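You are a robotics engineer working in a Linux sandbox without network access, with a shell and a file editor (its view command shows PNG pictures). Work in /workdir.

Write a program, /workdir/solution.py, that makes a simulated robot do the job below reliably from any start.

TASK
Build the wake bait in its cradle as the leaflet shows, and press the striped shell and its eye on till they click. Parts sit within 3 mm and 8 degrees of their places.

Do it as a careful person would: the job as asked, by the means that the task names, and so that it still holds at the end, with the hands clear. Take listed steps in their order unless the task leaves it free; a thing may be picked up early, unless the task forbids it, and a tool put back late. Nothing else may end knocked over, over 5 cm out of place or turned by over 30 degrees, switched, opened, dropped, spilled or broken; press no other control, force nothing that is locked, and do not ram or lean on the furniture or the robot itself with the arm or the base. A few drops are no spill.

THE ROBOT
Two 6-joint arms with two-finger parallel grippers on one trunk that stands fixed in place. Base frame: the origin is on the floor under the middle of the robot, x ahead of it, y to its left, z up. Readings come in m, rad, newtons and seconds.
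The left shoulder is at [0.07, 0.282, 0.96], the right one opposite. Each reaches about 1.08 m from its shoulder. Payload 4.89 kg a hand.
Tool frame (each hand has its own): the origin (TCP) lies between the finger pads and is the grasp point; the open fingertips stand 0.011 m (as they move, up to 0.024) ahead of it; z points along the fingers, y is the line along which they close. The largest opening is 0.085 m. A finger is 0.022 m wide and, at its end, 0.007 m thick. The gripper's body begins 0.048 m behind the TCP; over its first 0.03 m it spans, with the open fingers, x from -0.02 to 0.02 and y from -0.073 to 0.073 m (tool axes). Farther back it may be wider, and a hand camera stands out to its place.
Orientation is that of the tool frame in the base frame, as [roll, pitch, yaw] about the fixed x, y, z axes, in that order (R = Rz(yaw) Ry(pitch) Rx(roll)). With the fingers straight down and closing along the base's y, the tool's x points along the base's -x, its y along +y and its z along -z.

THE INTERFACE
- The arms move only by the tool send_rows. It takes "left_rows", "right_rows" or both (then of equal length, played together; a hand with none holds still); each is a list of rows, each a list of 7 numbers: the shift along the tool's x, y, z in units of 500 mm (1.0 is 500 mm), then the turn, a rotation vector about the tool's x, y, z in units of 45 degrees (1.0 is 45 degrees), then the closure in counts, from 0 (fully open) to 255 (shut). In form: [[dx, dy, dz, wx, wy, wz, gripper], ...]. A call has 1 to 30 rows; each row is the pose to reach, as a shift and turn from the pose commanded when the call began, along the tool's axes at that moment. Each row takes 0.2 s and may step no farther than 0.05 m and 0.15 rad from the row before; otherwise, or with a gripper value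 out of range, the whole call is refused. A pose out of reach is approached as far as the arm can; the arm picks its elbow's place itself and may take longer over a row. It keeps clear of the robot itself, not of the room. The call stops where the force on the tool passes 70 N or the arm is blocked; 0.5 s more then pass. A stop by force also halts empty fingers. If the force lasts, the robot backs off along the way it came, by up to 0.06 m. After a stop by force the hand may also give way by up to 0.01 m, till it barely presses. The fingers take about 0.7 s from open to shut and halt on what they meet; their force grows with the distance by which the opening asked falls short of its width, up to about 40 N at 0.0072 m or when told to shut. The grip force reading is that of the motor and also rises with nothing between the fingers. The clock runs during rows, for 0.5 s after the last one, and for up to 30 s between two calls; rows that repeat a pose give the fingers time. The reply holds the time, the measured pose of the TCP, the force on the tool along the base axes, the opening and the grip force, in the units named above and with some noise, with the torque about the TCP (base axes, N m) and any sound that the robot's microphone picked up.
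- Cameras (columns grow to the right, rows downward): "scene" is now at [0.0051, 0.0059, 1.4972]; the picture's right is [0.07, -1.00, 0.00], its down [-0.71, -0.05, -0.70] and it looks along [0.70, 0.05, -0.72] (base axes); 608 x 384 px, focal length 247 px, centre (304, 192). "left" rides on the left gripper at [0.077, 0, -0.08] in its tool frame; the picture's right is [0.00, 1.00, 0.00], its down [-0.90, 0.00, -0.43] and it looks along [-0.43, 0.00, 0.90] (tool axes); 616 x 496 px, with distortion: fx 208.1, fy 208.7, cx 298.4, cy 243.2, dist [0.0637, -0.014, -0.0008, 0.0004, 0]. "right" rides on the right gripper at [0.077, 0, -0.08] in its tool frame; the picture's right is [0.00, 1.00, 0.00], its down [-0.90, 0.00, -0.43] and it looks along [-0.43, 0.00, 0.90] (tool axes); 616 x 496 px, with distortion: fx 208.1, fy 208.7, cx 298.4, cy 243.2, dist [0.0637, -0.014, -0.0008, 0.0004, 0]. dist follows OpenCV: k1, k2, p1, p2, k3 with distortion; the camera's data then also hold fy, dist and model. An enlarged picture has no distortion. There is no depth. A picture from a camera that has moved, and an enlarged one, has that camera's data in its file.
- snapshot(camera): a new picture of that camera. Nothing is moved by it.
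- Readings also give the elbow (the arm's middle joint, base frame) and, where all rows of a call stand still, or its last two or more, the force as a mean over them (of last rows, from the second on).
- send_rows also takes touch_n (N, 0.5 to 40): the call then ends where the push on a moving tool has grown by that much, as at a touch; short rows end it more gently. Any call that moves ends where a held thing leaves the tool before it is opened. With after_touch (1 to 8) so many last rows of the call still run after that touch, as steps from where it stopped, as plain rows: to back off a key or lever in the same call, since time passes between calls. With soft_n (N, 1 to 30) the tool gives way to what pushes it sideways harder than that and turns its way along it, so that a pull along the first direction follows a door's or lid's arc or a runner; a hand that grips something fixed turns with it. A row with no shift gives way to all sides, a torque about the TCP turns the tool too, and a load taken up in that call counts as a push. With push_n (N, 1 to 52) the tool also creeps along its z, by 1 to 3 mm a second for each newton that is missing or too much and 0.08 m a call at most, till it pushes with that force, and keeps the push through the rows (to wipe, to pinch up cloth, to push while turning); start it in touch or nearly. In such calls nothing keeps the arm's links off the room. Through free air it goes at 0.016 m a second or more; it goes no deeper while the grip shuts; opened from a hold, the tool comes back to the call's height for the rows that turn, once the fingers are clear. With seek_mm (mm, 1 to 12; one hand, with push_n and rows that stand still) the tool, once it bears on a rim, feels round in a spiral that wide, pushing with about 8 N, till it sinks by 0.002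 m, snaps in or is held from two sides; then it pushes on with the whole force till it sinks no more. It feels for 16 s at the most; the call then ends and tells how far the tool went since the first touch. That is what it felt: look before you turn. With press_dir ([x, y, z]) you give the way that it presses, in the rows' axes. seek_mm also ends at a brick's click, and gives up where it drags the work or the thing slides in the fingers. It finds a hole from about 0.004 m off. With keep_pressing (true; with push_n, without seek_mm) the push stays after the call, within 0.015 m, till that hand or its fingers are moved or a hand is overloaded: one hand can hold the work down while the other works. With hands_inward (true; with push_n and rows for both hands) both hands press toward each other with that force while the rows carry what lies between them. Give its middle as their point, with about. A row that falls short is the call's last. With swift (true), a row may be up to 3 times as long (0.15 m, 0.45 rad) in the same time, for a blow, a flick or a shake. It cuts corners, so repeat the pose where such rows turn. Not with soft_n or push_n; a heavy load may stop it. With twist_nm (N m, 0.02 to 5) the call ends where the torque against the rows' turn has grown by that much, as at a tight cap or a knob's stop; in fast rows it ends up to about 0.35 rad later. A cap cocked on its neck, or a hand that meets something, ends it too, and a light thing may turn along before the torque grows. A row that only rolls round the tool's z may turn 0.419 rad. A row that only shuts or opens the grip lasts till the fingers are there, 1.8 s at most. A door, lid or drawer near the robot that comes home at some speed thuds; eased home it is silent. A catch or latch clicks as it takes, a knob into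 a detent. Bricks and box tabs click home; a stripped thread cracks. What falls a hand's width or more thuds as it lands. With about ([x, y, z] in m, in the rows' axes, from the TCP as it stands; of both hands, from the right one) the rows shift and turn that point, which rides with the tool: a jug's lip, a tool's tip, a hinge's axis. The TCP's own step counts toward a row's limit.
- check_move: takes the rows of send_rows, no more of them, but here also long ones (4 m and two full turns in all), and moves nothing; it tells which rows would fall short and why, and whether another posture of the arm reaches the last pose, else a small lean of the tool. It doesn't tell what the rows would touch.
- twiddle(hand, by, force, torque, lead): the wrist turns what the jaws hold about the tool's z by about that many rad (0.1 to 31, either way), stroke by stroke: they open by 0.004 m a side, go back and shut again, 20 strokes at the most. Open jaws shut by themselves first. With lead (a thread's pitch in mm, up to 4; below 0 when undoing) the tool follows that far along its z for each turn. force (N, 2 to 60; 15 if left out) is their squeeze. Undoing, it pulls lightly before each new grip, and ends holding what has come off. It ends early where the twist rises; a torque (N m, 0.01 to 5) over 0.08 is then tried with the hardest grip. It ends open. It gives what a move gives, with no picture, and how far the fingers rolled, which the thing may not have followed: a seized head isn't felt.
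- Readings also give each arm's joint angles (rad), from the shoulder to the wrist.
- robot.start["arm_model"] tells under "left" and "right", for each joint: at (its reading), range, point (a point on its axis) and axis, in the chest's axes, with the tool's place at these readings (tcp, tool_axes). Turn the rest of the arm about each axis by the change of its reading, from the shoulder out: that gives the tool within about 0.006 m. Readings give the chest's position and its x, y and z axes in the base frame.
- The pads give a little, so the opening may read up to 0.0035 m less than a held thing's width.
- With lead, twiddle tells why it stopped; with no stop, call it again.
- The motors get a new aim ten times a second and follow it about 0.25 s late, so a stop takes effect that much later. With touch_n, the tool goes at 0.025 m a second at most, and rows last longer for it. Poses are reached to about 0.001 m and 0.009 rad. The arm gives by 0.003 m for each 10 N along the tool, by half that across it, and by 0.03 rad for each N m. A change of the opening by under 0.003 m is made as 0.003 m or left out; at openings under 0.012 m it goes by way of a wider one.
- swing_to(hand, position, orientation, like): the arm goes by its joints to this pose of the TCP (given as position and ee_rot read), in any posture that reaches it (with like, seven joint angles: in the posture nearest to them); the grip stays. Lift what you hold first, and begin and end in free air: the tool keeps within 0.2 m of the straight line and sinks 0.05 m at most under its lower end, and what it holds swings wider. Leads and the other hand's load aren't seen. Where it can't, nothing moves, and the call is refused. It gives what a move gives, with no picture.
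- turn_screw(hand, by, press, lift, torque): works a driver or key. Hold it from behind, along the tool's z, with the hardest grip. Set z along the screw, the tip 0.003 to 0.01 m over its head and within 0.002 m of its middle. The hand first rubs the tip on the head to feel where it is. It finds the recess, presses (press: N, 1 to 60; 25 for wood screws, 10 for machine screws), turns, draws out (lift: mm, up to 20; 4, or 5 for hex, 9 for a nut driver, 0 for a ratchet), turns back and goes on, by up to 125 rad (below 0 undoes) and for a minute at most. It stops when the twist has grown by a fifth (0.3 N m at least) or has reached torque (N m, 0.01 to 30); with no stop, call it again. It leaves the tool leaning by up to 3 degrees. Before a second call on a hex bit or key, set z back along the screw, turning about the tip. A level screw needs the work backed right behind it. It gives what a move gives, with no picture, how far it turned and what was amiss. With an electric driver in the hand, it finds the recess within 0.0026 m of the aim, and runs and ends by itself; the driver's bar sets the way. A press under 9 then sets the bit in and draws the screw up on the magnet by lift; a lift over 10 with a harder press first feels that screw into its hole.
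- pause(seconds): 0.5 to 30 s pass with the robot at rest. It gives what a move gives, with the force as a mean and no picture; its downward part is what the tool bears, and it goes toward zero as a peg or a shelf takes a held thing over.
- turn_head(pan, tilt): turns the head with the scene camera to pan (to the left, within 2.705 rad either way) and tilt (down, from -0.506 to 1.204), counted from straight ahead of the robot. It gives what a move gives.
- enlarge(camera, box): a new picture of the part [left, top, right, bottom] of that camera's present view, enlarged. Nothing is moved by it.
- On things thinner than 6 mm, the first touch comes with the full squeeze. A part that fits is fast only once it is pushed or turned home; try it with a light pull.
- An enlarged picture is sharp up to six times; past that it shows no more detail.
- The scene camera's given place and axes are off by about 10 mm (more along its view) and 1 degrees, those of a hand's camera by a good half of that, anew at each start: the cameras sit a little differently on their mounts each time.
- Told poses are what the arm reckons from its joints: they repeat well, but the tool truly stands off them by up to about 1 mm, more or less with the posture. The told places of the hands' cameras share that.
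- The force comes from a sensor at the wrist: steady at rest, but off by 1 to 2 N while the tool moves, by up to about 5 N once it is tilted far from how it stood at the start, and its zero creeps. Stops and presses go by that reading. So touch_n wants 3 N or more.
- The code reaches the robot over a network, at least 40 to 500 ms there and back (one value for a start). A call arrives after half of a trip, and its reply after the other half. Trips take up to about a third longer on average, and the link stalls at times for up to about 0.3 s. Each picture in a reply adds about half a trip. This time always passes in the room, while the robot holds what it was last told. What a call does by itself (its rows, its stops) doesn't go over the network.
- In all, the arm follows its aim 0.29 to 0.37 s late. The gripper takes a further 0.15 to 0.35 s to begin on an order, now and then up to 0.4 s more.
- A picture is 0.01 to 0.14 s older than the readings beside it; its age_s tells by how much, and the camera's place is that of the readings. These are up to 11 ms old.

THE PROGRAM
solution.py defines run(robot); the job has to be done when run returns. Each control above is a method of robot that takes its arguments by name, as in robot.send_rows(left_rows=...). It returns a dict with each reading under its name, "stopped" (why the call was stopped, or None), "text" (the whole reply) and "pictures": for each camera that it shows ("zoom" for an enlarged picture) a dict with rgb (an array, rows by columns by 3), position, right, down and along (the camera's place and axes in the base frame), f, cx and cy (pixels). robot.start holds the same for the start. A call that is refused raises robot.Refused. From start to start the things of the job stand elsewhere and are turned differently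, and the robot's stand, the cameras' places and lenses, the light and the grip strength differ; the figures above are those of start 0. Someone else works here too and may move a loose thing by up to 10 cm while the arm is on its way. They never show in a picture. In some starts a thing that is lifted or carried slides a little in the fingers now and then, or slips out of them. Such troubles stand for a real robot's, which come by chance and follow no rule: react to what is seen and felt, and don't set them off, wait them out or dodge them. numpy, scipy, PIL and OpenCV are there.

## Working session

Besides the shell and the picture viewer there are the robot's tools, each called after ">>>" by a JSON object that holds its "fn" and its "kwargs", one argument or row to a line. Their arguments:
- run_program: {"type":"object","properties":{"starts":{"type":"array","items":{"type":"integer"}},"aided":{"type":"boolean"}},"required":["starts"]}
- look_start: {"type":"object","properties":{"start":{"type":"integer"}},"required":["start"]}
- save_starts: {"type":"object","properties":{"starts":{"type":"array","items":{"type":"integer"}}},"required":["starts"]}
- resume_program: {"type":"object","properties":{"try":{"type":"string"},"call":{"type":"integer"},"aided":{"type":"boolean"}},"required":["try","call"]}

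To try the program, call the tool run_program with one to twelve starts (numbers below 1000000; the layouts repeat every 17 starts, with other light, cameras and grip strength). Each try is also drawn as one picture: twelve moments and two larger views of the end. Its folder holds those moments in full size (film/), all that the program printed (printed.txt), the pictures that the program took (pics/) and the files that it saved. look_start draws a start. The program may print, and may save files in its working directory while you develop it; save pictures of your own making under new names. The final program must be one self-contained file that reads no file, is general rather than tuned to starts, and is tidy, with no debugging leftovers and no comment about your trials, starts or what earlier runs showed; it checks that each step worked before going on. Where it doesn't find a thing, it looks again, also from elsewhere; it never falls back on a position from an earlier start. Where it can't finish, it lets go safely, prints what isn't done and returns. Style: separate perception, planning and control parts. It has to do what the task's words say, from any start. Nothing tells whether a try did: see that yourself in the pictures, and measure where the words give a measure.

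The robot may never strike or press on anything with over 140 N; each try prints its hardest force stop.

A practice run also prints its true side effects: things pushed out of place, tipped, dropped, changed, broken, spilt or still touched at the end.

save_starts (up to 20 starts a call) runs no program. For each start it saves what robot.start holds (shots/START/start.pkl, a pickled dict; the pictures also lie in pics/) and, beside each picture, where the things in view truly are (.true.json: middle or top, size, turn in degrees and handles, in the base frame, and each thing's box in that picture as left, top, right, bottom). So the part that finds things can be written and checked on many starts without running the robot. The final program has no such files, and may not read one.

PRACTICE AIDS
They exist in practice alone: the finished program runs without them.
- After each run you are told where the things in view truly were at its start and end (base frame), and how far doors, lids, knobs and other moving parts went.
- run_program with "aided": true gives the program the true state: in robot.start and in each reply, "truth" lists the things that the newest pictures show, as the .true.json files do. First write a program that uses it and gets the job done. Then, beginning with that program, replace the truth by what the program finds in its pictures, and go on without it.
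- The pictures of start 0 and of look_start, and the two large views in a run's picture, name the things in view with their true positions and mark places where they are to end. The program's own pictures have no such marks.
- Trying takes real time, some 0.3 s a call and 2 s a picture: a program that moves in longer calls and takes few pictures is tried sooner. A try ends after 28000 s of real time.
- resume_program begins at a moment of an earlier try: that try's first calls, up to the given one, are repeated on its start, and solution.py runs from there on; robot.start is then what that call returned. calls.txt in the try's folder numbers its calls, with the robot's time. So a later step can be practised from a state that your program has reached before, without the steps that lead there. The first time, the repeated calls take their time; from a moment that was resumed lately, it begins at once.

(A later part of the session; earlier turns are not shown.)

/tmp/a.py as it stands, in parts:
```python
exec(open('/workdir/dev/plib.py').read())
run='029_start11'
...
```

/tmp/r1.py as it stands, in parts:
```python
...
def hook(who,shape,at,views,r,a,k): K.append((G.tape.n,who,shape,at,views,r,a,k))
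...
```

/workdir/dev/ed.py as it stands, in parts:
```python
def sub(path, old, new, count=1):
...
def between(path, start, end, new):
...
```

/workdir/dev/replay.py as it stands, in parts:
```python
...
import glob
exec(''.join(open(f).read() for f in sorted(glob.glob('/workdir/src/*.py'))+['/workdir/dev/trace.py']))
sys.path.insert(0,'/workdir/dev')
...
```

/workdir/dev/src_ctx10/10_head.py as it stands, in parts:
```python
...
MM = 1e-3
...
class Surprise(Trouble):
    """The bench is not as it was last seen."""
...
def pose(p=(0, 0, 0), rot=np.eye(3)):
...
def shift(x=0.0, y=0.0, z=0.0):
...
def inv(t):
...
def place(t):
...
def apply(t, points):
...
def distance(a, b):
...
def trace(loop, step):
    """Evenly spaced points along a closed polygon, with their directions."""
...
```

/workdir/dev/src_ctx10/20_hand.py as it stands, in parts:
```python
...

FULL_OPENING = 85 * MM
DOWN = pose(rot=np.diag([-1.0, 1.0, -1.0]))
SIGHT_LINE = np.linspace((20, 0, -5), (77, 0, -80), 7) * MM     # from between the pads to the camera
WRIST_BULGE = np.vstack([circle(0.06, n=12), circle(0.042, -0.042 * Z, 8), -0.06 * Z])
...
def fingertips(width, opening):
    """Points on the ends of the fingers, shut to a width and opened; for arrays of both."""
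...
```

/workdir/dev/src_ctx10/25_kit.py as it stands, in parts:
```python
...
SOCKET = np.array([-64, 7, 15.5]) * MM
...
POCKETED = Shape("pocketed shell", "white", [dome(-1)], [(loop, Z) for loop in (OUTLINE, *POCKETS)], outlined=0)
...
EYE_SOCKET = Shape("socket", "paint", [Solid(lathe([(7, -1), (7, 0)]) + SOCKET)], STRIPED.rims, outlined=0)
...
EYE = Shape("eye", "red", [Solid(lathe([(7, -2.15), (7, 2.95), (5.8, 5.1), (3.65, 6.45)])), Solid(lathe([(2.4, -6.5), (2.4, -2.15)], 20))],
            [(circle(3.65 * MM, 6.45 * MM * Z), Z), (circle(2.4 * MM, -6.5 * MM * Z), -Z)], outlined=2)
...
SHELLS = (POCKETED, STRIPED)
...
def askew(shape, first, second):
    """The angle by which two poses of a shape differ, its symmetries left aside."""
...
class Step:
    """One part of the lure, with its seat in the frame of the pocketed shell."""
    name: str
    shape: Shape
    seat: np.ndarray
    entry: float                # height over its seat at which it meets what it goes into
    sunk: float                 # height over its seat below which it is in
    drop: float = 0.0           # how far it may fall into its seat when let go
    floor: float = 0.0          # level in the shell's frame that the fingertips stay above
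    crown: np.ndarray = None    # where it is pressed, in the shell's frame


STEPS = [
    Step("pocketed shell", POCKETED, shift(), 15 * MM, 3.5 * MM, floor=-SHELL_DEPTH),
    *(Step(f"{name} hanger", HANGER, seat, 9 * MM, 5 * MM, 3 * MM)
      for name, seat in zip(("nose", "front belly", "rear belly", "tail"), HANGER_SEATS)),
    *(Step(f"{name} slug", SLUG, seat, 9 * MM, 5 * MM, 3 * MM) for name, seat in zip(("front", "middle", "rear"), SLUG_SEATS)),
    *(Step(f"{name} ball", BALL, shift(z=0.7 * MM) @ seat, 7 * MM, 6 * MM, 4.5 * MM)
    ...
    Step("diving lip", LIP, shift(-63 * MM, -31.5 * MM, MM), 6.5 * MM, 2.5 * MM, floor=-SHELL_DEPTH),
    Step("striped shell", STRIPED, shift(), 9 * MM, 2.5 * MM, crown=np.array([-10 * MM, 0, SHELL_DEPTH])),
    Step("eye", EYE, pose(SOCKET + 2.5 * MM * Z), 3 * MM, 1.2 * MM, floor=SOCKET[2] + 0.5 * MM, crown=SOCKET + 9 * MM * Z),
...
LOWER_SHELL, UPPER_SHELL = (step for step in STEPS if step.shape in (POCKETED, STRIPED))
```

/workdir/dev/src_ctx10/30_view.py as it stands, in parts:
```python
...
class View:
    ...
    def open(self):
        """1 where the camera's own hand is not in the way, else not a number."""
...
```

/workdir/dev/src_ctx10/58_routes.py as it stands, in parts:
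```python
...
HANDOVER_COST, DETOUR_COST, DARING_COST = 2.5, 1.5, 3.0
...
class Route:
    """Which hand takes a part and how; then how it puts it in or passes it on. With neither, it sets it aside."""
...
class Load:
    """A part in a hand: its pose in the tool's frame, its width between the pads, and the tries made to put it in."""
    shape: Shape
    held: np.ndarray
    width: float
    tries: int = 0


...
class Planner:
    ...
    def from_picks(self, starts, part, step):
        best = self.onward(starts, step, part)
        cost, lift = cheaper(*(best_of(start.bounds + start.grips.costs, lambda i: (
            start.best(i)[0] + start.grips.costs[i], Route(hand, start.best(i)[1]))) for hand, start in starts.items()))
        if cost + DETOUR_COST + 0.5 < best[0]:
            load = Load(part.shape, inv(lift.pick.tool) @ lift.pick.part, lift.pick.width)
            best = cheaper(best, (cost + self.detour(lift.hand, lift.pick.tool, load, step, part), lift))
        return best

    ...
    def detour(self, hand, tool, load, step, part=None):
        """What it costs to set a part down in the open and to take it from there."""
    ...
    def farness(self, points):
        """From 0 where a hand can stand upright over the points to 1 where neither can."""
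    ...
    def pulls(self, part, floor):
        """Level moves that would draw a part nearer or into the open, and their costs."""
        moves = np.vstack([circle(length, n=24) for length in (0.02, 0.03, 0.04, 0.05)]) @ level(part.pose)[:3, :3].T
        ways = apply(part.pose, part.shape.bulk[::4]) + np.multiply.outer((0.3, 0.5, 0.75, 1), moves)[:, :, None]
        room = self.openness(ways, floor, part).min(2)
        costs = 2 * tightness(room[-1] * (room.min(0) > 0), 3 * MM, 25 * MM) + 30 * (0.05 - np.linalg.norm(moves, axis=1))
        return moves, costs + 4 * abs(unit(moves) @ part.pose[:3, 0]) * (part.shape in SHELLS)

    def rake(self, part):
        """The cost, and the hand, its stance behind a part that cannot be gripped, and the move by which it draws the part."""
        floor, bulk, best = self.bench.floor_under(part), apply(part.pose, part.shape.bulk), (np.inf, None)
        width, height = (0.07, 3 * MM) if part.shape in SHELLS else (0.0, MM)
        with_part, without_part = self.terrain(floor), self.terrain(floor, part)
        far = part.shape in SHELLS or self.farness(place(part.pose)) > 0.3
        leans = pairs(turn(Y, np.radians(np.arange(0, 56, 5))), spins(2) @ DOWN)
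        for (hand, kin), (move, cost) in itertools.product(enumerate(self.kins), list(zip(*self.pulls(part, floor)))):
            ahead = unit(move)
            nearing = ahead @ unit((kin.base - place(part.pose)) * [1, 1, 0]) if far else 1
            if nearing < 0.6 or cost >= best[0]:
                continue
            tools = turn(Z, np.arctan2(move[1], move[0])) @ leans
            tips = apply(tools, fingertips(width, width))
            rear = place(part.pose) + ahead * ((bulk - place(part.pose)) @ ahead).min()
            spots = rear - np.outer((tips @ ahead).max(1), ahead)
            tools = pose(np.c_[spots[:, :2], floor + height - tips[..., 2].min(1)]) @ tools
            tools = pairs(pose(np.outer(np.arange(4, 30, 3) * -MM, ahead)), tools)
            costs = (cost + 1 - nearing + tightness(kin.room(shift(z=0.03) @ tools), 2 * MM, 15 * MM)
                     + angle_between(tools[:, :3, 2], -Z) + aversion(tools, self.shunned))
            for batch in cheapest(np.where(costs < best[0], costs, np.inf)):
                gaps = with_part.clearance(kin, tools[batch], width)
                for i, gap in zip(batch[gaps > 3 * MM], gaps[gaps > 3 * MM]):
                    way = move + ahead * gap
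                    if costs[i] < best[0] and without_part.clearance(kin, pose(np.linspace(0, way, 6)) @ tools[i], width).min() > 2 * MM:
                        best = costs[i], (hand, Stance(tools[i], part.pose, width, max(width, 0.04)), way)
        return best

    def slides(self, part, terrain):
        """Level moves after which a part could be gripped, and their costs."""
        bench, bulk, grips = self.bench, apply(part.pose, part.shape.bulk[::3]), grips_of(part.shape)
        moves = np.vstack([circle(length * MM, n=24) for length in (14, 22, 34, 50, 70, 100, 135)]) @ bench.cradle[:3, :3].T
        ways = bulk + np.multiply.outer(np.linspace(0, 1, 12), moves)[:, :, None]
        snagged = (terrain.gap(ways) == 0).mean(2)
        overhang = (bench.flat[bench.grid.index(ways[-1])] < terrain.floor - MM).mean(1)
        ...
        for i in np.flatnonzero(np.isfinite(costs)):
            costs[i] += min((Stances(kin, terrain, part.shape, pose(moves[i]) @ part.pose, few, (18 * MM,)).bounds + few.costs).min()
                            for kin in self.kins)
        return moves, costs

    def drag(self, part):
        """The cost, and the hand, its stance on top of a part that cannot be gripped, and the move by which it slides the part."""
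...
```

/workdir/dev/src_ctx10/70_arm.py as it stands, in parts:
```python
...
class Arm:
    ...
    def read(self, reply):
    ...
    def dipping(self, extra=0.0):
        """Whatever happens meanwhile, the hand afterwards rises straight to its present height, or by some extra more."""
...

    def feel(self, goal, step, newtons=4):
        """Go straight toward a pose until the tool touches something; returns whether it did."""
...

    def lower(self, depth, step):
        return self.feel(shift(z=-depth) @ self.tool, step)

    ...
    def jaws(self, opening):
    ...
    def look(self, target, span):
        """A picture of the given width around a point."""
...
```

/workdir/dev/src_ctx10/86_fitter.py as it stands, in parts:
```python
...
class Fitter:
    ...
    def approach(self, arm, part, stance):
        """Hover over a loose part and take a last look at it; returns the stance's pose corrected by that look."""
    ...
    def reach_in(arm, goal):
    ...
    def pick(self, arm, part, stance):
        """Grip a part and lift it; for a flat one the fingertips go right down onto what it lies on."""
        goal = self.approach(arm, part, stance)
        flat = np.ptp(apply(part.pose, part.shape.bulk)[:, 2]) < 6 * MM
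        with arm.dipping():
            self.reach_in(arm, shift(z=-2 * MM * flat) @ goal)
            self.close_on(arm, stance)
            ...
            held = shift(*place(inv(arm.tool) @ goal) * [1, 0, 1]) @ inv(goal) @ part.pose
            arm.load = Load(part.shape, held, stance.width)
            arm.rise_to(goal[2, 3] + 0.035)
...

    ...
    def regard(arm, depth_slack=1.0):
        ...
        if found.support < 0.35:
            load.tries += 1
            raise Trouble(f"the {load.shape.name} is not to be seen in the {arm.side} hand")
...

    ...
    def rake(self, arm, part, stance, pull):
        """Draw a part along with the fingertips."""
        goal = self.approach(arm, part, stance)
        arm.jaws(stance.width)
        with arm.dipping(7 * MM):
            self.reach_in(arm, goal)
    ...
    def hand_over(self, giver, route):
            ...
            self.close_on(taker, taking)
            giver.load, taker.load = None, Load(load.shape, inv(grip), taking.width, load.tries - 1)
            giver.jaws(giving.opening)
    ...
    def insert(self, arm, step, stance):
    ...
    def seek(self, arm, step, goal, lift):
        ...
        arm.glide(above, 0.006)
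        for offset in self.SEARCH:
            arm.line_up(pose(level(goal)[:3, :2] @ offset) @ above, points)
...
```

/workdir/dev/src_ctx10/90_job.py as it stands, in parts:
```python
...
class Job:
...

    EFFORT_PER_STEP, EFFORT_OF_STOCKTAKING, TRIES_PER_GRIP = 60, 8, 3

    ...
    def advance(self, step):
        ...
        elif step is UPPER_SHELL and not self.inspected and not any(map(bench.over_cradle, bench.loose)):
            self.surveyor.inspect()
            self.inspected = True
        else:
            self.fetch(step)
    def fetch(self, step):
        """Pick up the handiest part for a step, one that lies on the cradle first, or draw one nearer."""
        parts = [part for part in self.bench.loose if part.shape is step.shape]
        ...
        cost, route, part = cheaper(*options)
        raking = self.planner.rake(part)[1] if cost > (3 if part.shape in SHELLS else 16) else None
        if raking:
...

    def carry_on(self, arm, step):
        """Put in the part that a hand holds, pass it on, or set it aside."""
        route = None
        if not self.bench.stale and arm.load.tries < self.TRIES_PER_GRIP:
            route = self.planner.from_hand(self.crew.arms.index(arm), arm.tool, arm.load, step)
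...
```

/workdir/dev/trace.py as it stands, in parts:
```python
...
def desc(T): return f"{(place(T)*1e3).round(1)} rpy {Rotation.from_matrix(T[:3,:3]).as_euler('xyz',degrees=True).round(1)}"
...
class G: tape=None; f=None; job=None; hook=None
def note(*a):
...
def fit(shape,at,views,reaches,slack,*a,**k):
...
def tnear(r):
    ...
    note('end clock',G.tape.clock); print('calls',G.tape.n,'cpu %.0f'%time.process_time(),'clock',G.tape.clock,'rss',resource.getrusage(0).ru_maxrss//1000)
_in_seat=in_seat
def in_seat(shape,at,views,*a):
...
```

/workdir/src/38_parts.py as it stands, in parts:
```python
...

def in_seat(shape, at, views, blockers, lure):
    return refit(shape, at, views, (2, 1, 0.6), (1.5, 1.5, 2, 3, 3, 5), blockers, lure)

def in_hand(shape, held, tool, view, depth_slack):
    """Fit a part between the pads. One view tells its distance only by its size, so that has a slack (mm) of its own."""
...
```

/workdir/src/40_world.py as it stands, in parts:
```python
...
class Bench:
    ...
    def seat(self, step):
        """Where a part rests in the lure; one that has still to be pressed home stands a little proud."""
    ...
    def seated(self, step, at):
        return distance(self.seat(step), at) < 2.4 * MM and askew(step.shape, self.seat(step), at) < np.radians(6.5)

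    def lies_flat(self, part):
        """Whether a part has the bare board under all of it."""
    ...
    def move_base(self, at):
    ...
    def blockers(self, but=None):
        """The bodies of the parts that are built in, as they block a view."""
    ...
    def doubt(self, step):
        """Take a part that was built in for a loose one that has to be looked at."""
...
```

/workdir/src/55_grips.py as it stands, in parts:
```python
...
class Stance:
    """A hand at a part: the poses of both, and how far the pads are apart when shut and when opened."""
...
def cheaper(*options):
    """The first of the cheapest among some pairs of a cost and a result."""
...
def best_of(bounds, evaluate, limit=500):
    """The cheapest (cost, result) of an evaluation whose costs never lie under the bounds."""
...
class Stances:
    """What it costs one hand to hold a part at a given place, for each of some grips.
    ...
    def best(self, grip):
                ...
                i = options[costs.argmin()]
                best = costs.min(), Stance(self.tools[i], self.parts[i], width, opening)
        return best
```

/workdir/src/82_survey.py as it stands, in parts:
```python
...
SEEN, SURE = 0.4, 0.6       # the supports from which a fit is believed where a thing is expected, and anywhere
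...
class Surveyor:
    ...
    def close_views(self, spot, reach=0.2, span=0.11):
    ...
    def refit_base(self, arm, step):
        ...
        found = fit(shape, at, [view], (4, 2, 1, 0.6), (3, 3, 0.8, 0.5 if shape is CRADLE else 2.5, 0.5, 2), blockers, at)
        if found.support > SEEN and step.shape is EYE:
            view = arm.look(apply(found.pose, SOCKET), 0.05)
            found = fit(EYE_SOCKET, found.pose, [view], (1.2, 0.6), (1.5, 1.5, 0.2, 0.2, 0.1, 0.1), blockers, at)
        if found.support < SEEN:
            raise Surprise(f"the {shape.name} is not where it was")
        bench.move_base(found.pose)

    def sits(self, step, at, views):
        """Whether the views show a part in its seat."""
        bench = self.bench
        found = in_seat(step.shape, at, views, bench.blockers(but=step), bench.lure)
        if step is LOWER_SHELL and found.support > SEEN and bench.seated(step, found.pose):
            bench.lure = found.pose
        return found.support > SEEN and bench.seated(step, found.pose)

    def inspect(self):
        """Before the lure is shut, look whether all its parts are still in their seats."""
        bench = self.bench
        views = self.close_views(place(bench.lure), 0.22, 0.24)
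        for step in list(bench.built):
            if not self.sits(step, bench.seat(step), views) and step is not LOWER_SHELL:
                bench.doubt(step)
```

View /tmp/m.png

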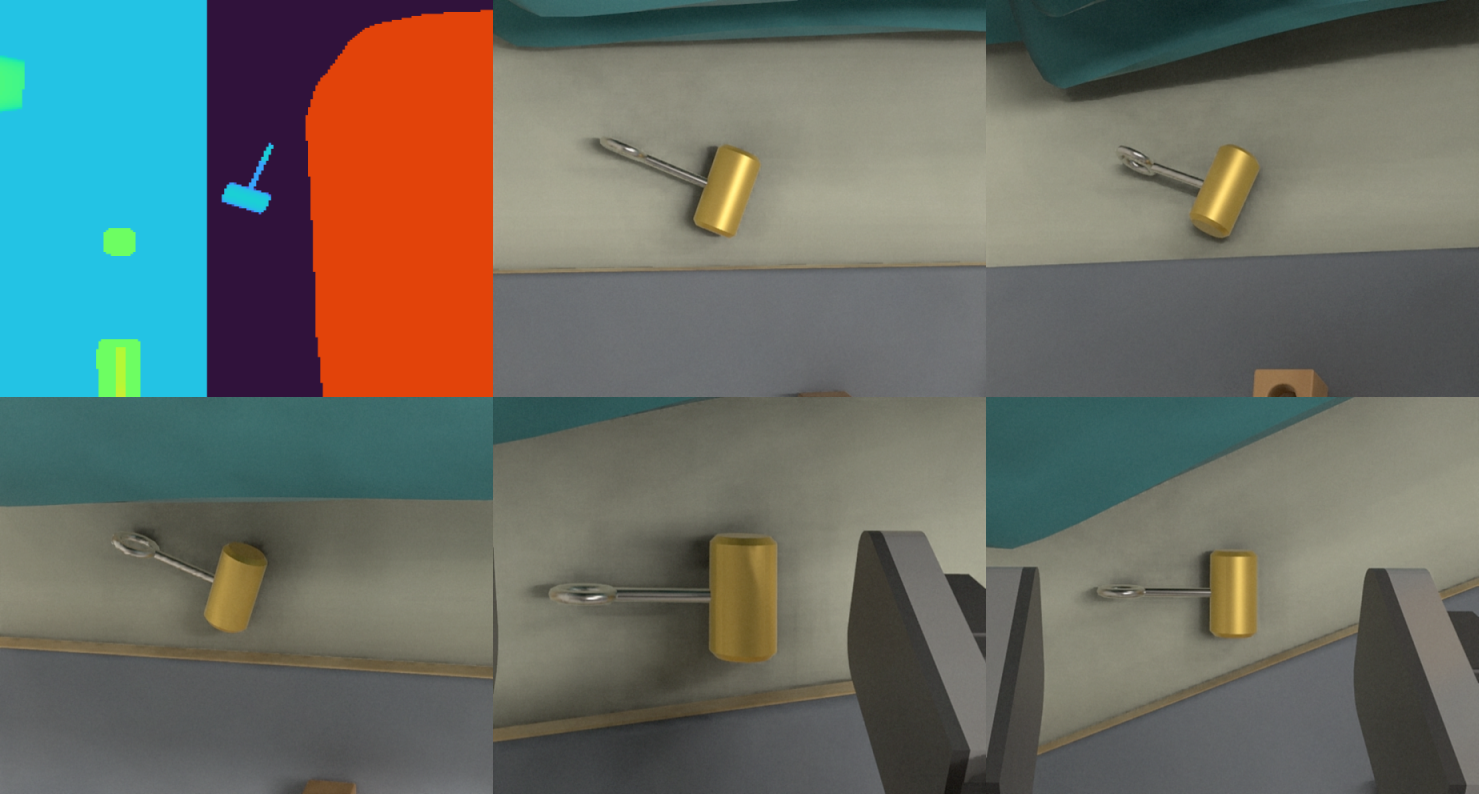

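```bash
cd /workdir; grep -h "\] rake" runs/02[789]_start*/trace.txt runs/030*/trace.txt | cut -c1-150; python3 - <<'E'
import sys; sys.path.insert(0,'/workdir/dev')
from ed import *
sub('src/58_routes.py','''            costs[i] += min((Stances(kin, terrain, part.shape, pose(moves[i]) @ part.pose, few, (18 * MM,)).bounds + few.costs).min()
                            for kin in self.kins)
''','''            costs[i] += min(Stances(kin, terrain, part.shape, pose(moves[i]) @ part.pose, few, (18 * MM,)).handiest(40)[0]
                            for kin in self.kins)
''')
sub('src/58_routes.py','''        cost, lift = cheaper(*(best_of(start.bounds + start.grips.costs, lambda i: (
            start.best(i)[0] + start.grips.costs[i], Route(hand, start.best(i)[1]))) for hand, start in starts.items()))
        if cost + DETOUR_COST + 0.5 < best[0]:
            load = Load(part.shape, inv(lift.pick.tool) @ lift.pick.part, lift.pick.width)
            best = cheaper(best, (cost + self.detour(lift.hand, lift.pick.tool, load, step, part), lift))
''','''        cost, pick, hand = cheaper(*((*start.handiest(), hand) for hand, start in starts.items()))
        if cost + DETOUR_COST + 0.5 < best[0]:
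            load = Load(part.shape, inv(pick.tool) @ pick.part, pick.width)
            best = cheaper(best, (cost + self.detour(hand, pick.tool, load, step, part), Route(hand, pick)))
''')
sub('src/55_grips.py','''                best = costs.min(), Stance(self.tools[i], self.parts[i], width, opening)
        return best
''','''                best = costs.min(), Stance(self.tools[i], self.parts[i], width, opening)
        return best

    def handiest(self, limit=500):
        """The cost and the stance of the best of all grips."""
        return best_of(self.bounds + self.grips.costs, lambda i: (self.best(i)[0] + self.grips.costs[i], self.best(i)[1]), limit)
''')
between('src/90_job.py','        raking = self.planner.rake','    def carry_on(','''        if cost > (3 if part.shape in SHELLS else 16) and (raking := self.planner.rake(part)[1]):
            hand, stance, pull = raking
            self.fitter.rake(self.crew.arms[hand], part, stance, pull)
        elif cost > (20 if part.shape in SHELLS else 13) and (dragging := self.planner.drag(part)[1]):
            hand, stance, move = dragging
            self.fitter.drag(self.crew.arms[hand], part, stance, move)
        elif route:
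            self.fitter.pick(self.crew.arms[route.hand], part, route.pick)
        else:
            raise Surprise(f"no hand gets at the {part.shape.name}")

''')
E
python3 /tmp/a.py
```

```text
[ 401    63] rake right striped shell@[ 948. -121.  748.] (lean 19/0 yaw 172 w70 o70) [-54.   7.   0.]
[ 608   204] rake right striped shell@[958. -96. 748.] (lean -25/0 yaw 15 w70 o70) [-24.  -7.   0.]
[ 624   206] rake right striped shell@[ 942. -100.  748.] (lean -19/0 yaw 13 w70 o70) [-34.  -8.   0.]
[ 450   100] rake right lip@[ 859. -146.  750.] (lean 14/0 yaw 168 w0 o0) [-53.  11.   0.]
[ 461   101] rake right lip@[ 860. -145.  750.] (lean -14/0 yaw -2 w0 o0) [-44.   2.   0.]
[ 517   125] rake right lip@[ 860. -145.  751.] (lean -14/0 yaw 0 w0 o0) [-44.  -0.   0.]
[ 573   153] rake right lip@[ 860. -145.  750.] (lean 15/0 yaw 172 w0 o0) [-54.   7.   0.]
[ 584   155] rake right lip@[ 860. -145.  750.] (lean -14/0 yaw 0 w0 o0) [-44.  -0.   0.]
[ 640   182] rake right lip@[ 860. -145.  750.] (lean 14/0 yaw 171 w0 o0) [-54.   8.   0.]
[ 651   184] rake right lip@[ 860. -145.  750.] (lean 14/0 yaw 174 w0 o0) [-54.   5.   0.]
[ 661   185] rake right lip@[ 860. -145.  750.] (lean -14/0 yaw 0 w0 o0) [-44.   0.   0.]
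[ 717   209] rake right lip@[ 860. -145.  751.] (lean 14/0 yaw 174 w0 o0) [-54.   5.   0.]
[ 728   211] rake right lip@[ 860. -145.  750.] (lean -14/0 yaw 0 w0 o0) [-44.  -0.   0.]
[ 784   236] rake right lip@[ 860. -145.  750.] (lean -14/0 yaw 1 w0 o0) [-44.  -1.   0.]
[ 839   264] rake right lip@[ 860. -145.  751.] (lean 14/0 yaw 168 w0 o0) [-53.  11.   0.]
[ 850   266] rake right lip@[ 860. -145.  750.] (lean 14/0 yaw 170 w0 o0) [-54.   9.   0.]
[ 860   268] rake right lip@[ 860. -145.  750.] (lean -14/0 yaw 0 w0 o0) [-44.   0.   0.]
[ 915   295] rake right lip@[ 860. -146.  750.] (lean 15/0 yaw 169 w0 o0) [-54.  10.   0.]
[ 531   147] rake left striped shell@[941.  15. 749.] (lean 29/0 yaw 177 w70 o70) [-54.   2.   0.]
[ 547   150] rake left striped shell@[892.  16. 749.] (lean -19/0 yaw -29 w70 o70) [-27.  15.   0.]
[ 564   153] rake left striped shell@[886.  20. 748.] (lean 29/0 yaw 111 w70 o70) [-9. 23.  0.]
[ 581   156] rake right striped shell@[889.  36. 748.] (lean 40/0 yaw -106 w70 o70) [-14. -47.   0.]
[ 417   137] rake right striped shell@[941. -37. 749.] (lean 24/0 yaw 177 w70 o70) [-54.   2.   0.]
[ 434   140] rake right striped shell@[895. -34. 749.] (lean 14/0 yaw -179 w70 o70) [-23.  -0.   0.]
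[ 501   156] rake right striped shell@[941. -36. 749.] (lean 25/0 yaw 177 w70 o70) [-24.   1.   0.]
[ 518   159] rake right striped shell@[924. -34. 750.] (lean -25/0 yaw -14 w70 o70) [-43.  11.   0.]
[ 828.2 -220.4  745.7] rpy [90.   0.2 -7.7] [0.8  0.07]
12.029358038021144 R w34 lean -9/0 yaw -97 o40 u6 v3 LIFT 4.392893314361572
drag 3.7067708750448056 (1, '[ 828.  -222.3  776.9] rpy [-180.   -20.   -97.7]', array([50.  ,  0.01,  0.  ])) 5.835107088088989
rake inf None 6.780305862426758
[ 830.8 -221.4  745.7] rpy [-90.    0.2 -20.9] [0.8  0.07]
19.60012811227798 R w10 lean 0/14 yaw -110 o20 u3 v-0 LIFT 4.432258129119873
drag 3.826139182910638 (1, '[ 830.4 -219.   776.9] rpy [180.  -30.  -80.9]', array([100.  ,   0.03,   0.  ])) 5.155564546585083
rake inf None 6.065515518188477
```

```bash
cd /workdir; python3 - <<'E'
import sys; sys.path.insert(0,'/workdir/dev')
from ed import *
R='src/58_routes.py'
sub(R,'"""Level moves that would draw a part nearer or into the open, and their costs."""','"""Level moves that would draw a shell broadside into the open, and their costs."""')
sub(R,' @ part.pose[:3, 0]) * (part.shape in SHELLS)',' @ part.pose[:3, 0])')
sub(R,'"""The cost, and the hand, its stance behind a part that cannot be gripped, and the move by which it draws the part."""','"""The cost, and the hand, its stance behind a shell that lies too far off, and the move by which it draws it nearer."""')
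sub(R,'        width, height = (0.07, 3 * MM) if part.shape in SHELLS else (0.0, MM)\n','        width, height = 0.07, 3 * MM\n')
sub(R,'        far = part.shape in SHELLS or self.farness(place(part.pose)) > 0.3\n','')
sub(R,' * [1, 1, 0]) if far else 1',' * [1, 1, 0])')
sub(R,'(hand, Stance(tools[i], part.pose, width, max(width, 0.04)), way)','(hand, Stance(tools[i], part.pose, width, width), way)')
sub('src/86_fitter.py','''        """Draw a part along with the fingertips."""
        goal = self.approach(arm, part, stance)
        arm.jaws(stance.width)
''','''        """Draw a shell along with the fingertips."""
        goal = self.approach(arm, part, stance)
''')
J='src/90_job.py'
sub(J,'if cost > (3 if part.shape in SHELLS else 16) and','if part.shape in SHELLS and cost > 3 and')
sub(J,'"""Pick up the handiest part for a step, one that lies on the cradle first, or draw one nearer."""','"""Pick up the handiest part for a step, one that lies on the cradle first, or move it to where it can be gripped."""')
sub(J,'EFFORT_PER_STEP, EFFORT_OF_STOCKTAKING, TRIES_PER_GRIP = 60, 8, 3','EFFORT_PER_STEP, EFFORT_OF_STOCKTAKING = 56, 10')
sub(J,'if not self.bench.stale and arm.load.tries < self.TRIES_PER_GRIP:','if not self.bench.stale and arm.load.tries > 0:')
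sub(R,'and the tries made to put it in."""','and the tries left with this grip."""')
sub(R,'    tries: int = 0','    tries: int = 3')
F='src/86_fitter.py'
s=open('/workdir/'+F).read().replace('load.tries += 1','load.tries -= 1').replace('load.tries - 1)','load.tries + 1)'); open('/workdir/'+F,'w').write(s)
sub(F,'''        """Grip a part and lift it; for a flat one the fingertips go right down onto what it lies on."""
''','''        """Grip a part and lift it; for a flat one the fingertips go right down onto what it lies on.

        A shell's roll is hard to see, so one that does not lie on the bare board is only lifted to be laid there.
        """
''')
sub(F,'''        with arm.dipping():
            self.reach_in(arm, shift(z=-2 * MM * flat) @ goal)''','''        tries = int(self.bench.lies_flat(part)) if part.shape in SHELLS else Load.tries
        with arm.dipping():
            self.reach_in(arm, shift(z=-2 * MM * flat) @ goal)''')
sub(F,'arm.load = Load(part.shape, held, stance.width)','arm.load = Load(part.shape, held, stance.width, tries)')
sub(F,'''        for offset in self.SEARCH:''','''        for offset in self.SEARCH[:9 if step.shape in SHELLS else None]:''')
sub(F,'3), MM)\n','3), MM, step.push)\n')
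sub('src/70_arm.py','''    def lower(self, depth, step):
        return self.feel(shift(z=-depth) @ self.tool, step)''','''    def lower(self, depth, step, newtons=TOUCH):
        return self.feel(shift(z=-depth) @ self.tool, step, newtons)''')
sub('src/70_arm.py','def feel(self, goal, step, newtons=4):','def feel(self, goal, step, newtons=TOUCH):')
sub('src/20_hand.py','FULL_OPENING = 85 * MM\n','FULL_OPENING = 85 * MM\nTOUCH = 4       # the least force that the wrist tells for sure, in newtons\n')
K='src/25_kit.py'
sub(K,'''    crown: np.ndarray = None ''','''    push: float = TOUCH         # the force with which it is lowered into its seat
    crown: np.ndarray = None ''')
sub(K,'9 * MM, 2.5 * MM, crown','9 * MM, 4.5 * MM, push=10, crown')
S='src/82_survey.py'
between(S,'        if found.support > SEEN and step.shape is EYE:','        bench.move_base(','''        if found.support < SEEN:
            if shape is POCKETED:
                bench.doubt(LOWER_SHELL)
            raise Surprise(f"the {shape.name} is not where it was")
        if step.shape is EYE:
            view = arm.look(apply(found.pose, SOCKET), 0.05)
            socket = fit(EYE_SOCKET, found.pose, [view], (1.2, 0.6), (1.5, 1.5, 0.2, 0.2, 0.1, 0.1), blockers, at)
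            found = socket if socket.support > SEEN else found
''')
between(S,'    def sits(',None,'''    def sits(self, step, at, views):
        """Whether the views show a part in its seat."""
        bench = self.bench
        found = refit(step.shape, at, views, (2, 1, 0.6), (1.5, 1.5, 2, 3, 3, 5), bench.blockers(but=step), bench.lure)
        sits = found.support > (SURE if step is LOWER_SHELL else SEEN) and bench.seated(step, found.pose)
        if sits and step is LOWER_SHELL:
            bench.lure = found.pose
        return sits

    def inspect(self):
        """Before the lure is shut, look whether all its parts are still in their seats; returns whether they are."""
        bench = self.bench
        views = self.close_views(place(bench.lure), 0.22, 0.24)
        for step in sorted(bench.built, key=STEPS.index):
            if not self.sits(step, bench.seat(step), views):
                bench.doubt(step)
                if step is LOWER_SHELL:
                    return False
        return True


''')
between('src/38_parts.py','def in_seat(','def in_hand(','')
sub(J,'''            self.surveyor.inspect()
            self.inspected = True
''','''            self.inspected = self.surveyor.inspect()
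''')
sub(S,'"""Before the lure is shut, look whether all its parts are still in their seats; returns whether they are."""','"""Before the lure is shut, look whether its parts are still in their seats; returns whether all could be judged."""')
T='dev/trace.py'
between(T,'_in_seat=in_seat',None,'''_refit=refit
def refit(shape,at,views,*a,**k):
    r=_refit(shape,at,views,*a,**k); who=sys._getframe(1).f_code.co_name
    if who in('sits','confirm'):
        note('   fit',who,shape.name,'%.2f'%r.support,'moved',desc(inv(at)@r.pose),tnear(r) if shape in KEYS else '')
        if G.hook: G.hook(who,shape,at,views,r,a,{})
    return r
''')
E
sed -n '/def insert/,/def press/p' src/86_fitter.py; sed -n '/def advance/,/def fetch/p' src/90_job.py
```

```text
    def insert(self, arm, step, stance):
        bench, load = self.bench, arm.load
        placing = inv(bench.seat(step)) @ stance.part
        self.crew.travel(arm, self.planner.lookout(self.crew.arms.index(arm), step, stance))
        if not self.regard(arm):
            return
        self.surveyor.refit_base(arm, step)
        load.tries -= 1
        seat = bench.seat(step)
        goal = seat @ placing @ inv(load.held)
        arm.glide(shift(z=arm.tool[2, 3] - goal[2, 3]) @ goal, 0.02)
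        with arm.dipping():
            self.seek(arm, step, goal, placing[2, 3])
            part = self.let_go(arm, stance.opening, seat @ pose(rot=placing[:3, :3]))
        if self.surveyor.sits(step, part.pose, [arm.look(place(seat), span_for(step.shape))]):
            bench.build(step, part)

    def seek(self, arm, step, goal, lift):
        """Lower a part into its seat, which lies by the lift under its goal; where it stalls, try a little to the side."""
        seat = self.bench.seat(step)
        points = apply(inv(goal) @ shift(z=lift) @ seat, LEADING_POINTS[step.shape])
        above = shift(z=step.entry + 2.5 * MM - lift) @ goal
        arm.glide(above, 0.006)
        for offset in self.SEARCH[:9 if step.shape in SHELLS else None]:
            arm.line_up(pose(level(goal)[:3, :2] @ offset) @ above, points)
            arm.lower(round(arm.tool[2, 3] - goal[2, 3] + (0.5 if step.drop else 2) * MM, 3), MM, step.push)
            if arm.tool[2, 3] - goal[2, 3] + lift < step.sunk:
                return
            arm.rise_to(above[2, 3])
        raise Trouble(f"the {step.name} does not go in")

    def press(self, step):
    def advance(self, step):
        bench, holder = self.bench, self.crew.holder()
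        unseen = [part for part in bench.loose if not part.support]
        placed = [part for part in bench.loose if part.shape is step.shape and bench.seated(step, part.pose)]
        if holder:
            self.carry_on(holder, step)
        elif bench.stale:
            self.surveyor.take_stock()
        elif unseen:
            self.surveyor.find_again(unseen[0])
        elif step in bench.built:
            self.fitter.press(step)
        elif placed:
            bench.build(step, placed[0])
        elif step is UPPER_SHELL and not self.inspected and not any(map(bench.over_cradle, bench.loose)):
            self.inspected = self.surveyor.inspect()
        else:
            self.fetch(step)

    def fetch(self, step):
```

```bash
cd /workdir; python3 - <<'E'
import sys; sys.path.insert(0,'/workdir/dev')
from ed import *
sub('src/40_world.py','''        return distance(self.seat(step), at) < 2.4 * MM and askew(step.shape, self.seat(step), at) < np.radians(6.5)
''','''        """Whether a pose is that of a part in its seat; the striped shell may stick a little higher until it is pressed."""
        miss = (place(at) - place(self.seat(step))) / [1, 1, 2 if step is UPPER_SHELL else 1]
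        return np.linalg.norm(miss) < 2.4 * MM and askew(step.shape, self.seat(step), at) < np.radians(6.5)
''')
E
python3 dev/build.py dev/trace.py dev/record.py; python3 -c "import solution"; ls dev/resume.txt; df -h /workdir | tail -1
```

```text
/dev/vda        252G  8.0G   74G  10% /
ls: cannot access 'dev/resume.txt': No such file or directory
```

>>> {"fn": "run_program", "kwargs": {
  "starts": [11,13,14,15,16,23],
  "aided": true
}}

```text
start 11: the program ran to its end; ended at 2137 s after 898 calls; force stops 0; side effects: none; picture: runs/031_start11/film.png
truly, at the start (base frame, m): lure cradle middle [0.736, 0.075, 0.764], turned -90.0 degrees; pocketed lure shell middle [0.891, 0.205, 0.758], turned -88.0 degrees; ballast slug middle [0.88, 0.346, 0.758], turned 169.0 degrees; rattle ball middle [0.671, 0.255, 0.767], turned -90.0 degrees; ballast slug middle [0.638, 0.309, 0.758], turned -116.0 degrees; rattle ball middle [0.721, 0.255, 0.767], turned -90.0 degrees; ballast slug middle [0.631, 0.103, 0.758], turned 113.0 degrees; rattle ball middle [0.771, 0.255, 0.767], turned -90.0 degrees; hook hanger middle [0.719, -0.117, 0.758], turned 65.0 degrees; hook hanger middle [0.965, 0.016, 0.758], turned -63.0 degrees; hook hanger middle [0.829, 0.089, 0.758], turned -90.0 degrees; hook hanger middle [0.839, -0.222, 0.745], turned -8.0 degrees; diving lip middle [0.73, -0.17, 0.768], turned -90.0 degrees; striped lure shell middle [0.891, -0.035, 0.758], turned -92.0 degrees; lure eye middle [0.702, -0.2, 0.756], turned 58.0 degrees; folded teal t-shirt middle [0.782, -0.352, 0.792], turned -90.0 degrees
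truly, at the end (base frame, m): lure cradle middle [0.736, 0.075, 0.764], turned -90.0 degrees; pocketed lure shell middle [0.736, 0.075, 0.774], turned -89.0 degrees; ballast slug middle [0.727, 0.096, 0.782], turned -41.0 degrees; rattle ball middle [0.746, 0.062, 0.783], turned -83.0 degrees; ballast slug middle [0.727, 0.072, 0.782], turned -18.0 degrees; rattle ball middle [0.746, 0.086, 0.783], turned -27.0 degrees; ballast slug middle [0.728, 0.049, 0.782], turned 116.0 degrees; rattle ball middle [0.745, 0.109, 0.783], turned 166.0 degrees; hook hanger middle [0.714, 0.12, 0.782], turned -179.0 degrees; hook hanger middle [0.734, 0.164, 0.782], turned 91.0 degrees; hook hanger middle [0.738, -0.016, 0.782], turned -88.0 degrees; diving lip middle [0.702, 0.138, 0.782], turned -91.0 degrees; striped lure shell middle [0.736, 0.075, 0.791], turned -89.0 degrees; lure eye middle [0.741, 0.139, 0.801], turned 166.0 degrees
Setback: the hanger is not where it was.
Setback: a part slipped out of the left hand.
Setback: a part slipped out of the left hand.
The wake bait is built; the striped shell and the eye have clicked.
calls 898 cpu 332 clock 2137.3 rss 656

start 13: the program ran to its end; ended at 1115 s after 528 calls; force stops 0; side effects: none; picture: runs/031_start13/film.png
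truly, at the start (base frame, m): lure cradle middle [0.736, 0.025, 0.764], turned -90.0 degrees; pocketed lure shell middle [0.887, 0.206, 0.758], turned 97.0 degrees; ballast slug middle [0.632, 0.01, 0.758], turned -45.0 degrees; rattle ball middle [0.671, 0.205, 0.767], turned -90.0 degrees; ballast slug middle [0.64, 0.158, 0.758], turned -153.0 degrees; rattle ball middle [0.721, 0.205, 0.767], turned -90.0 degrees; ballast slug middle [0.827, 0.242, 0.758], turned -40.0 degrees; rattle ball middle [0.771, 0.205, 0.767], turned -90.0 degrees; hook hanger middle [0.753, -0.165, 0.758], turned -110.0 degrees; hook hanger middle [0.721, -0.152, 0.766], turned -90.0 degrees; hook hanger middle [0.816, -0.052, 0.758], turned -92.0 degrees; hook hanger middle [0.892, -0.212, 0.758], turned 95.0 degrees; diving lip middle [0.73, -0.22, 0.768], turned -90.0 degrees; striped lure shell middle [0.916, -0.062, 0.758], turned -75.0 degrees; lure eye middle [0.871, -0.28, 0.747], turned 151.0 degrees; teal t-shirt middle [0.776, 0.464, 0.779], its own corners (two of the hem, then the upper outer ends) [[0.771, 0.383, 0.746], [0.753, 0.459, 0.745], [0.874, 0.48, 0.745], [0.703, 0.403, 0.747]], the middle of its top edge [0.829, 0.555, 0.746], 17% lying open
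truly, at the end (base frame, m): lure cradle middle [0.736, 0.025, 0.764], turned -90.0 degrees; pocketed lure shell middle [0.736, 0.024, 0.774], turned -89.0 degrees; ballast slug middle [0.728, -0.002, 0.782], turned -102.0 degrees; rattle ball middle [0.745, 0.035, 0.783], turned 40.0 degrees; ballast slug middle [0.727, 0.046, 0.782], turned -67.0 degrees; rattle ball middle [0.745, 0.059, 0.783], turned 21.0 degrees; ballast slug middle [0.727, 0.022, 0.782], turned 80.0 degrees; rattle ball middle [0.746, 0.011, 0.783], turned -59.0 degrees; hook hanger middle [0.738, -0.065, 0.782], turned -89.0 degrees; hook hanger middle [0.721, -0.029, 0.782], turned -177.0 degrees; hook hanger middle [0.733, 0.114, 0.782], turned 91.0 degrees; hook hanger middle [0.714, 0.07, 0.782], turned -179.0 degrees; diving lip middle [0.702, 0.087, 0.782], turned -90.0 degrees; striped lure shell middle [0.735, 0.024, 0.791], turned -89.0 degrees; lure eye middle [0.741, 0.088, 0.801], turned -147.0 degrees
The wake bait is built; the striped shell and the eye have clicked.
calls 528 cpu 154 clock 1115.2 rss 582

start 14: the program ran to its end; ended at 1027 s after 508 calls; force stops 0; side effects: none; picture: runs/031_start14/film.png
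truly, at the start (base frame, m): lure cradle middle [0.707, 0.022, 0.764], turned 93.0 degrees; pocketed lure shell middle [0.891, 0.155, 0.758], turned -88.0 degrees; ballast slug middle [0.608, 0.269, 0.745], turned 86.0 degrees; rattle ball middle [0.671, 0.205, 0.767], turned -90.0 degrees; ballast slug middle [0.638, 0.171, 0.758], turned 8.0 degrees; rattle ball middle [0.721, 0.205, 0.767], turned -90.0 degrees; ballast slug middle [0.861, 0.313, 0.749], turned 64.0 degrees; rattle ball middle [0.771, 0.205, 0.767], turned -90.0 degrees; hook hanger middle [0.871, -0.192, 0.758], turned 23.0 degrees; hook hanger middle [0.829, 0.136, 0.758], turned 56.0 degrees; hook hanger middle [0.867, -0.077, 0.758], turned 94.0 degrees; hook hanger middle [0.833, -0.208, 0.758], turned -90.0 degrees; diving lip middle [0.73, -0.22, 0.768], turned -90.0 degrees; striped lure shell middle [0.938, -0.111, 0.758], turned -93.0 degrees; lure eye middle [0.761, -0.246, 0.756], turned 111.0 degrees; teal t-shirt middle [0.776, 0.464, 0.779], its own corners (two of the hem, then the upper outer ends) [[0.771, 0.383, 0.746], [0.753, 0.459, 0.745], [0.874, 0.48, 0.745], [0.703, 0.403, 0.747]], the middle of its top edge [0.829, 0.555, 0.746], 17% lying open
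truly, at the end (base frame, m): lure cradle middle [0.707, 0.022, 0.764], turned 93.0 degrees; pocketed lure shell middle [0.706, 0.023, 0.774], turned 94.0 degrees; ballast slug middle [0.714, 0.049, 0.782], turned 165.0 degrees; rattle ball middle [0.696, 0.035, 0.783], turned 44.0 degrees; ballast slug middle [0.717, 0.001, 0.782], turned -87.0 degrees; rattle ball middle [0.699, -0.012, 0.783], turned 176.0 degrees; ballast slug middle [0.715, 0.025, 0.782], turned -146.0 degrees; rattle ball middle [0.698, 0.011, 0.783], turned -19.0 degrees; hook hanger middle [0.719, 0.076, 0.782], turned 3.0 degrees; hook hanger middle [0.73, -0.022, 0.782], turned 3.0 degrees; hook hanger middle [0.713, -0.067, 0.782], turned -86.0 degrees; hook hanger middle [0.702, 0.112, 0.782], turned 93.0 degrees; diving lip middle [0.743, -0.039, 0.782], turned 93.0 degrees; striped lure shell middle [0.707, 0.023, 0.791], turned 94.0 degrees; lure eye middle [0.705, -0.042, 0.801], turned -46.0 degrees
The wake bait is built; the striped shell and the eye have clicked.
calls 508 cpu 142 clock 1027.2 rss 569

start 15: the program ran to its end; ended at 2363 s after 1176 calls; force stops 0; side effects: none; picture: runs/031_start15/film.png
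truly, at the start (base frame, m): lure cradle middle [0.736, 0.048, 0.764], turned -76.0 degrees; pocketed lure shell middle [0.921, 0.131, 0.758], turned -69.0 degrees; ballast slug middle [0.799, 0.216, 0.758], turned -54.0 degrees; rattle ball middle [0.671, 0.205, 0.767], turned -90.0 degrees; ballast slug middle [0.808, 0.287, 0.758], turned -84.0 degrees; rattle ball middle [0.721, 0.205, 0.767], turned -90.0 degrees; ballast slug middle [0.828, 0.253, 0.758], turned 169.0 degrees; rattle ball middle [0.771, 0.205, 0.767], turned -90.0 degrees; hook hanger middle [0.604, -0.187, 0.745], turned 109.0 degrees; hook hanger middle [0.749, -0.112, 0.758], turned -150.0 degrees; hook hanger middle [0.943, -0.147, 0.758], turned -106.0 degrees; hook hanger middle [0.628, -0.229, 0.752], turned 10.0 degrees; diving lip middle [0.73, -0.22, 0.768], turned -90.0 degrees; striped lure shell middle [0.891, -0.085, 0.758], turned -92.0 degrees; lure eye middle [0.707, -0.188, 0.756], turned -47.0 degrees; folded teal t-shirt middle [0.782, -0.402, 0.792], turned -90.0 degrees
truly, at the end (base frame, m): lure cradle middle [0.736, 0.048, 0.764], turned -76.0 degrees; pocketed lure shell middle [0.735, 0.048, 0.774], turned -76.0 degrees; ballast slug middle [0.799, 0.216, 0.758], turned -54.0 degrees; rattle ball middle [0.671, 0.205, 0.767], turned -90.0 degrees; ballast slug middle [0.808, 0.287, 0.758], turned -84.0 degrees; rattle ball middle [0.721, 0.205, 0.767], turned -90.0 degrees; ballast slug middle [0.828, 0.253, 0.758], turned 169.0 degrees; rattle ball middle [0.771, 0.205, 0.767], turned -90.0 degrees; hook hanger middle [0.732, -0.006, 0.782], turned -165.0 degrees; hook hanger middle [0.713, 0.136, 0.782], turned 102.0 degrees; hook hanger middle [0.703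, 0.088, 0.782], turned -166.0 degrees; hook hanger middle [0.628, -0.229, 0.752], turned 10.0 degrees; diving lip middle [0.73, -0.22, 0.768], turned -90.0 degrees; striped lure shell middle [0.853, -0.143, 0.758], turned -95.0 degrees; lure eye middle [0.707, -0.188, 0.756], turned -47.0 degrees
Setback: there is no hanger to be seen.
Setback: there is no hanger to be seen.
Setback: there is no hanger to be seen.
Setback: there is no hanger to be seen.
Setback: there is no hanger to be seen.
Setback: there is no hanger to be seen.
Stopped: the tail hanger failed too often.
Not done: tail hanger, front slug, middle slug, rear slug, middle ball, front ball, rear ball, diving lip, striped shell, eye.
calls 1176 cpu 752 clock 2362.9 rss 687

start 16: the program ran to its end; ended at 1245 s after 562 calls; force stops 1, the hardest at 111 N; side effects: none; picture: runs/031_start16/film.png
truly, at the start (base frame, m): lure cradle middle [0.836, 0.025, 0.764], turned -90.0 degrees; pocketed lure shell middle [0.991, 0.155, 0.758], turned -88.0 degrees; ballast slug middle [0.753, 0.237, 0.758], turned -172.0 degrees; rattle ball middle [0.771, 0.205, 0.767], turned -90.0 degrees; ballast slug middle [0.756, 0.08, 0.758], turned 141.0 degrees; rattle ball middle [0.821, 0.205, 0.767], turned -90.0 degrees; ballast slug middle [0.753, -0.001, 0.758], turned -65.0 degrees; rattle ball middle [0.871, 0.205, 0.767], turned -90.0 degrees; hook hanger middle [0.945, -0.221, 0.758], turned -27.0 degrees; hook hanger middle [0.8, -0.122, 0.758], turned 36.0 degrees; hook hanger middle [0.894, -0.221, 0.762], turned 39.0 degrees; diving lip middle [0.83, -0.22, 0.768], turned -90.0 degrees; striped lure shell middle [1.033, -0.142, 0.758], turned 83.0 degrees; lure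 eye middle [0.855, -0.183, 0.756], turned -50.0 degrees; folded teal t-shirt middle [0.882, -0.402, 0.792], turned -90.0 degrees; folded teal t-shirt middle [0.887, -0.407, 0.771], turned -89.0 degrees
truly, at the end (base frame, m): lure cradle middle [0.836, 0.025, 0.764], turned -90.0 degrees; pocketed lure shell middle [0.836, 0.025, 0.774], turned -89.0 degrees; ballast slug middle [0.827, 0.047, 0.782], turned -159.0 degrees; rattle ball middle [0.845, 0.06, 0.783], turned -26.0 degrees; ballast slug middle [0.827, 0.023, 0.782], turned -151.0 degrees; rattle ball middle [0.845, 0.036, 0.783], turned 89.0 degrees; ballast slug middle [0.828, -0.001, 0.782], turned 34.0 degrees; rattle ball middle [0.846, 0.012, 0.783], turned -85.0 degrees; hook hanger middle [0.833, 0.115, 0.782], turned 91.0 degrees; hook hanger middle [0.837, -0.065, 0.782], turned -90.0 degrees; hook hanger middle [0.821, -0.027, 0.782], turned -179.0 degrees; diving lip middle [0.804, 0.087, 0.782], turned -87.0 degrees; striped lure shell middle [0.835, 0.025, 0.791], turned -89.0 degrees; lure eye middle [0.84, 0.089, 0.801], turned -106.0 degrees
Setback: the left hand was stopped: stopped in row 3 (left hand): the force on the tool passed its limit at 111 N (the readings are from after the stop); the commanded pose is now the measured one.
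The wake bait is built; the striped shell and the eye have clicked.
calls 562 cpu 123 clock 1245.4 rss 777

start 23: the program ran to its end; ended at 1804 s after 856 calls; force stops 0; side effects: none; picture: runs/031_start23/film.png
truly, at the start (base frame, m): lure cradle middle [0.786, 0.025, 0.764], turned -90.0 degrees; pocketed lure shell middle [0.941, 0.155, 0.758], turned -88.0 degrees; ballast slug middle [0.993, 0.237, 0.758], turned 21.0 degrees; rattle ball middle [0.721, 0.205, 0.767], turned -90.0 degrees; ballast slug middle [0.883, 0.291, 0.758], turned -94.0 degrees; rattle ball middle [0.771, 0.205, 0.767], turned -90.0 degrees; ballast slug middle [0.707, 0.293, 0.758], turned 164.0 degrees; rattle ball middle [0.821, 0.205, 0.767], turned -90.0 degrees; hook hanger middle [0.683, -0.036, 0.758], turned 75.0 degrees; hook hanger middle [0.879, 0.006, 0.758], turned -79.0 degrees; hook hanger middle [0.8, -0.136, 0.766], turned 73.0 degrees; hook hanger middle [0.922, -0.252, 0.758], turned -29.0 degrees; diving lip middle [0.78, -0.22, 0.768], turned -90.0 degrees; striped lure shell middle [0.941, -0.085, 0.758], turned -92.0 degrees; lure eye middle [0.734, -0.245, 0.756], turned 171.0 degrees; wake bait kit board middle [0.846, 0.025, 0.752], turned -90.0 degrees
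truly, at the end (base frame, m): lure cradle middle [0.786, 0.025, 0.764], turned -90.0 degrees; pocketed lure shell middle [0.786, 0.028, 0.774], turned -90.0 degrees; ballast slug middle [0.778, 0.05, 0.782], turned 173.0 degrees; rattle ball middle [0.797, 0.014, 0.782], turned -17.0 degrees; ballast slug middle [0.778, 0.026, 0.782], turned 80.0 degrees; rattle ball middle [0.797, 0.062, 0.782], turned -77.0 degrees; ballast slug middle [0.778, 0.001, 0.782], turned 79.0 degrees; rattle ball middle [0.797, 0.038, 0.782], turned -55.0 degrees; hook hanger middle [0.766, 0.073, 0.782], turned -178.0 degrees; hook hanger middle [0.786, 0.118, 0.782], turned 92.0 degrees; hook hanger middle [0.787, -0.062, 0.782], turned -90.0 degrees; hook hanger middle [0.771, -0.024, 0.782], turned 180.0 degrees; diving lip middle [0.756, 0.091, 0.782], turned -91.0 degrees; striped lure shell middle [0.786, 0.028, 0.791], turned -90.0 degrees; lure eye middle [0.794, 0.092, 0.801], turned 82.0 degrees
Setback: the hanger is not where it was.
Setback: a part slipped out of the left hand.
Setback: the diving lip does not go in.
Setback: the diving lip does not go in.
Setback: the diving lip does not go in.
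The wake bait is built; the striped shell and the eye have clicked.
calls 856 cpu 215 clock 1803.9 rss 670
```

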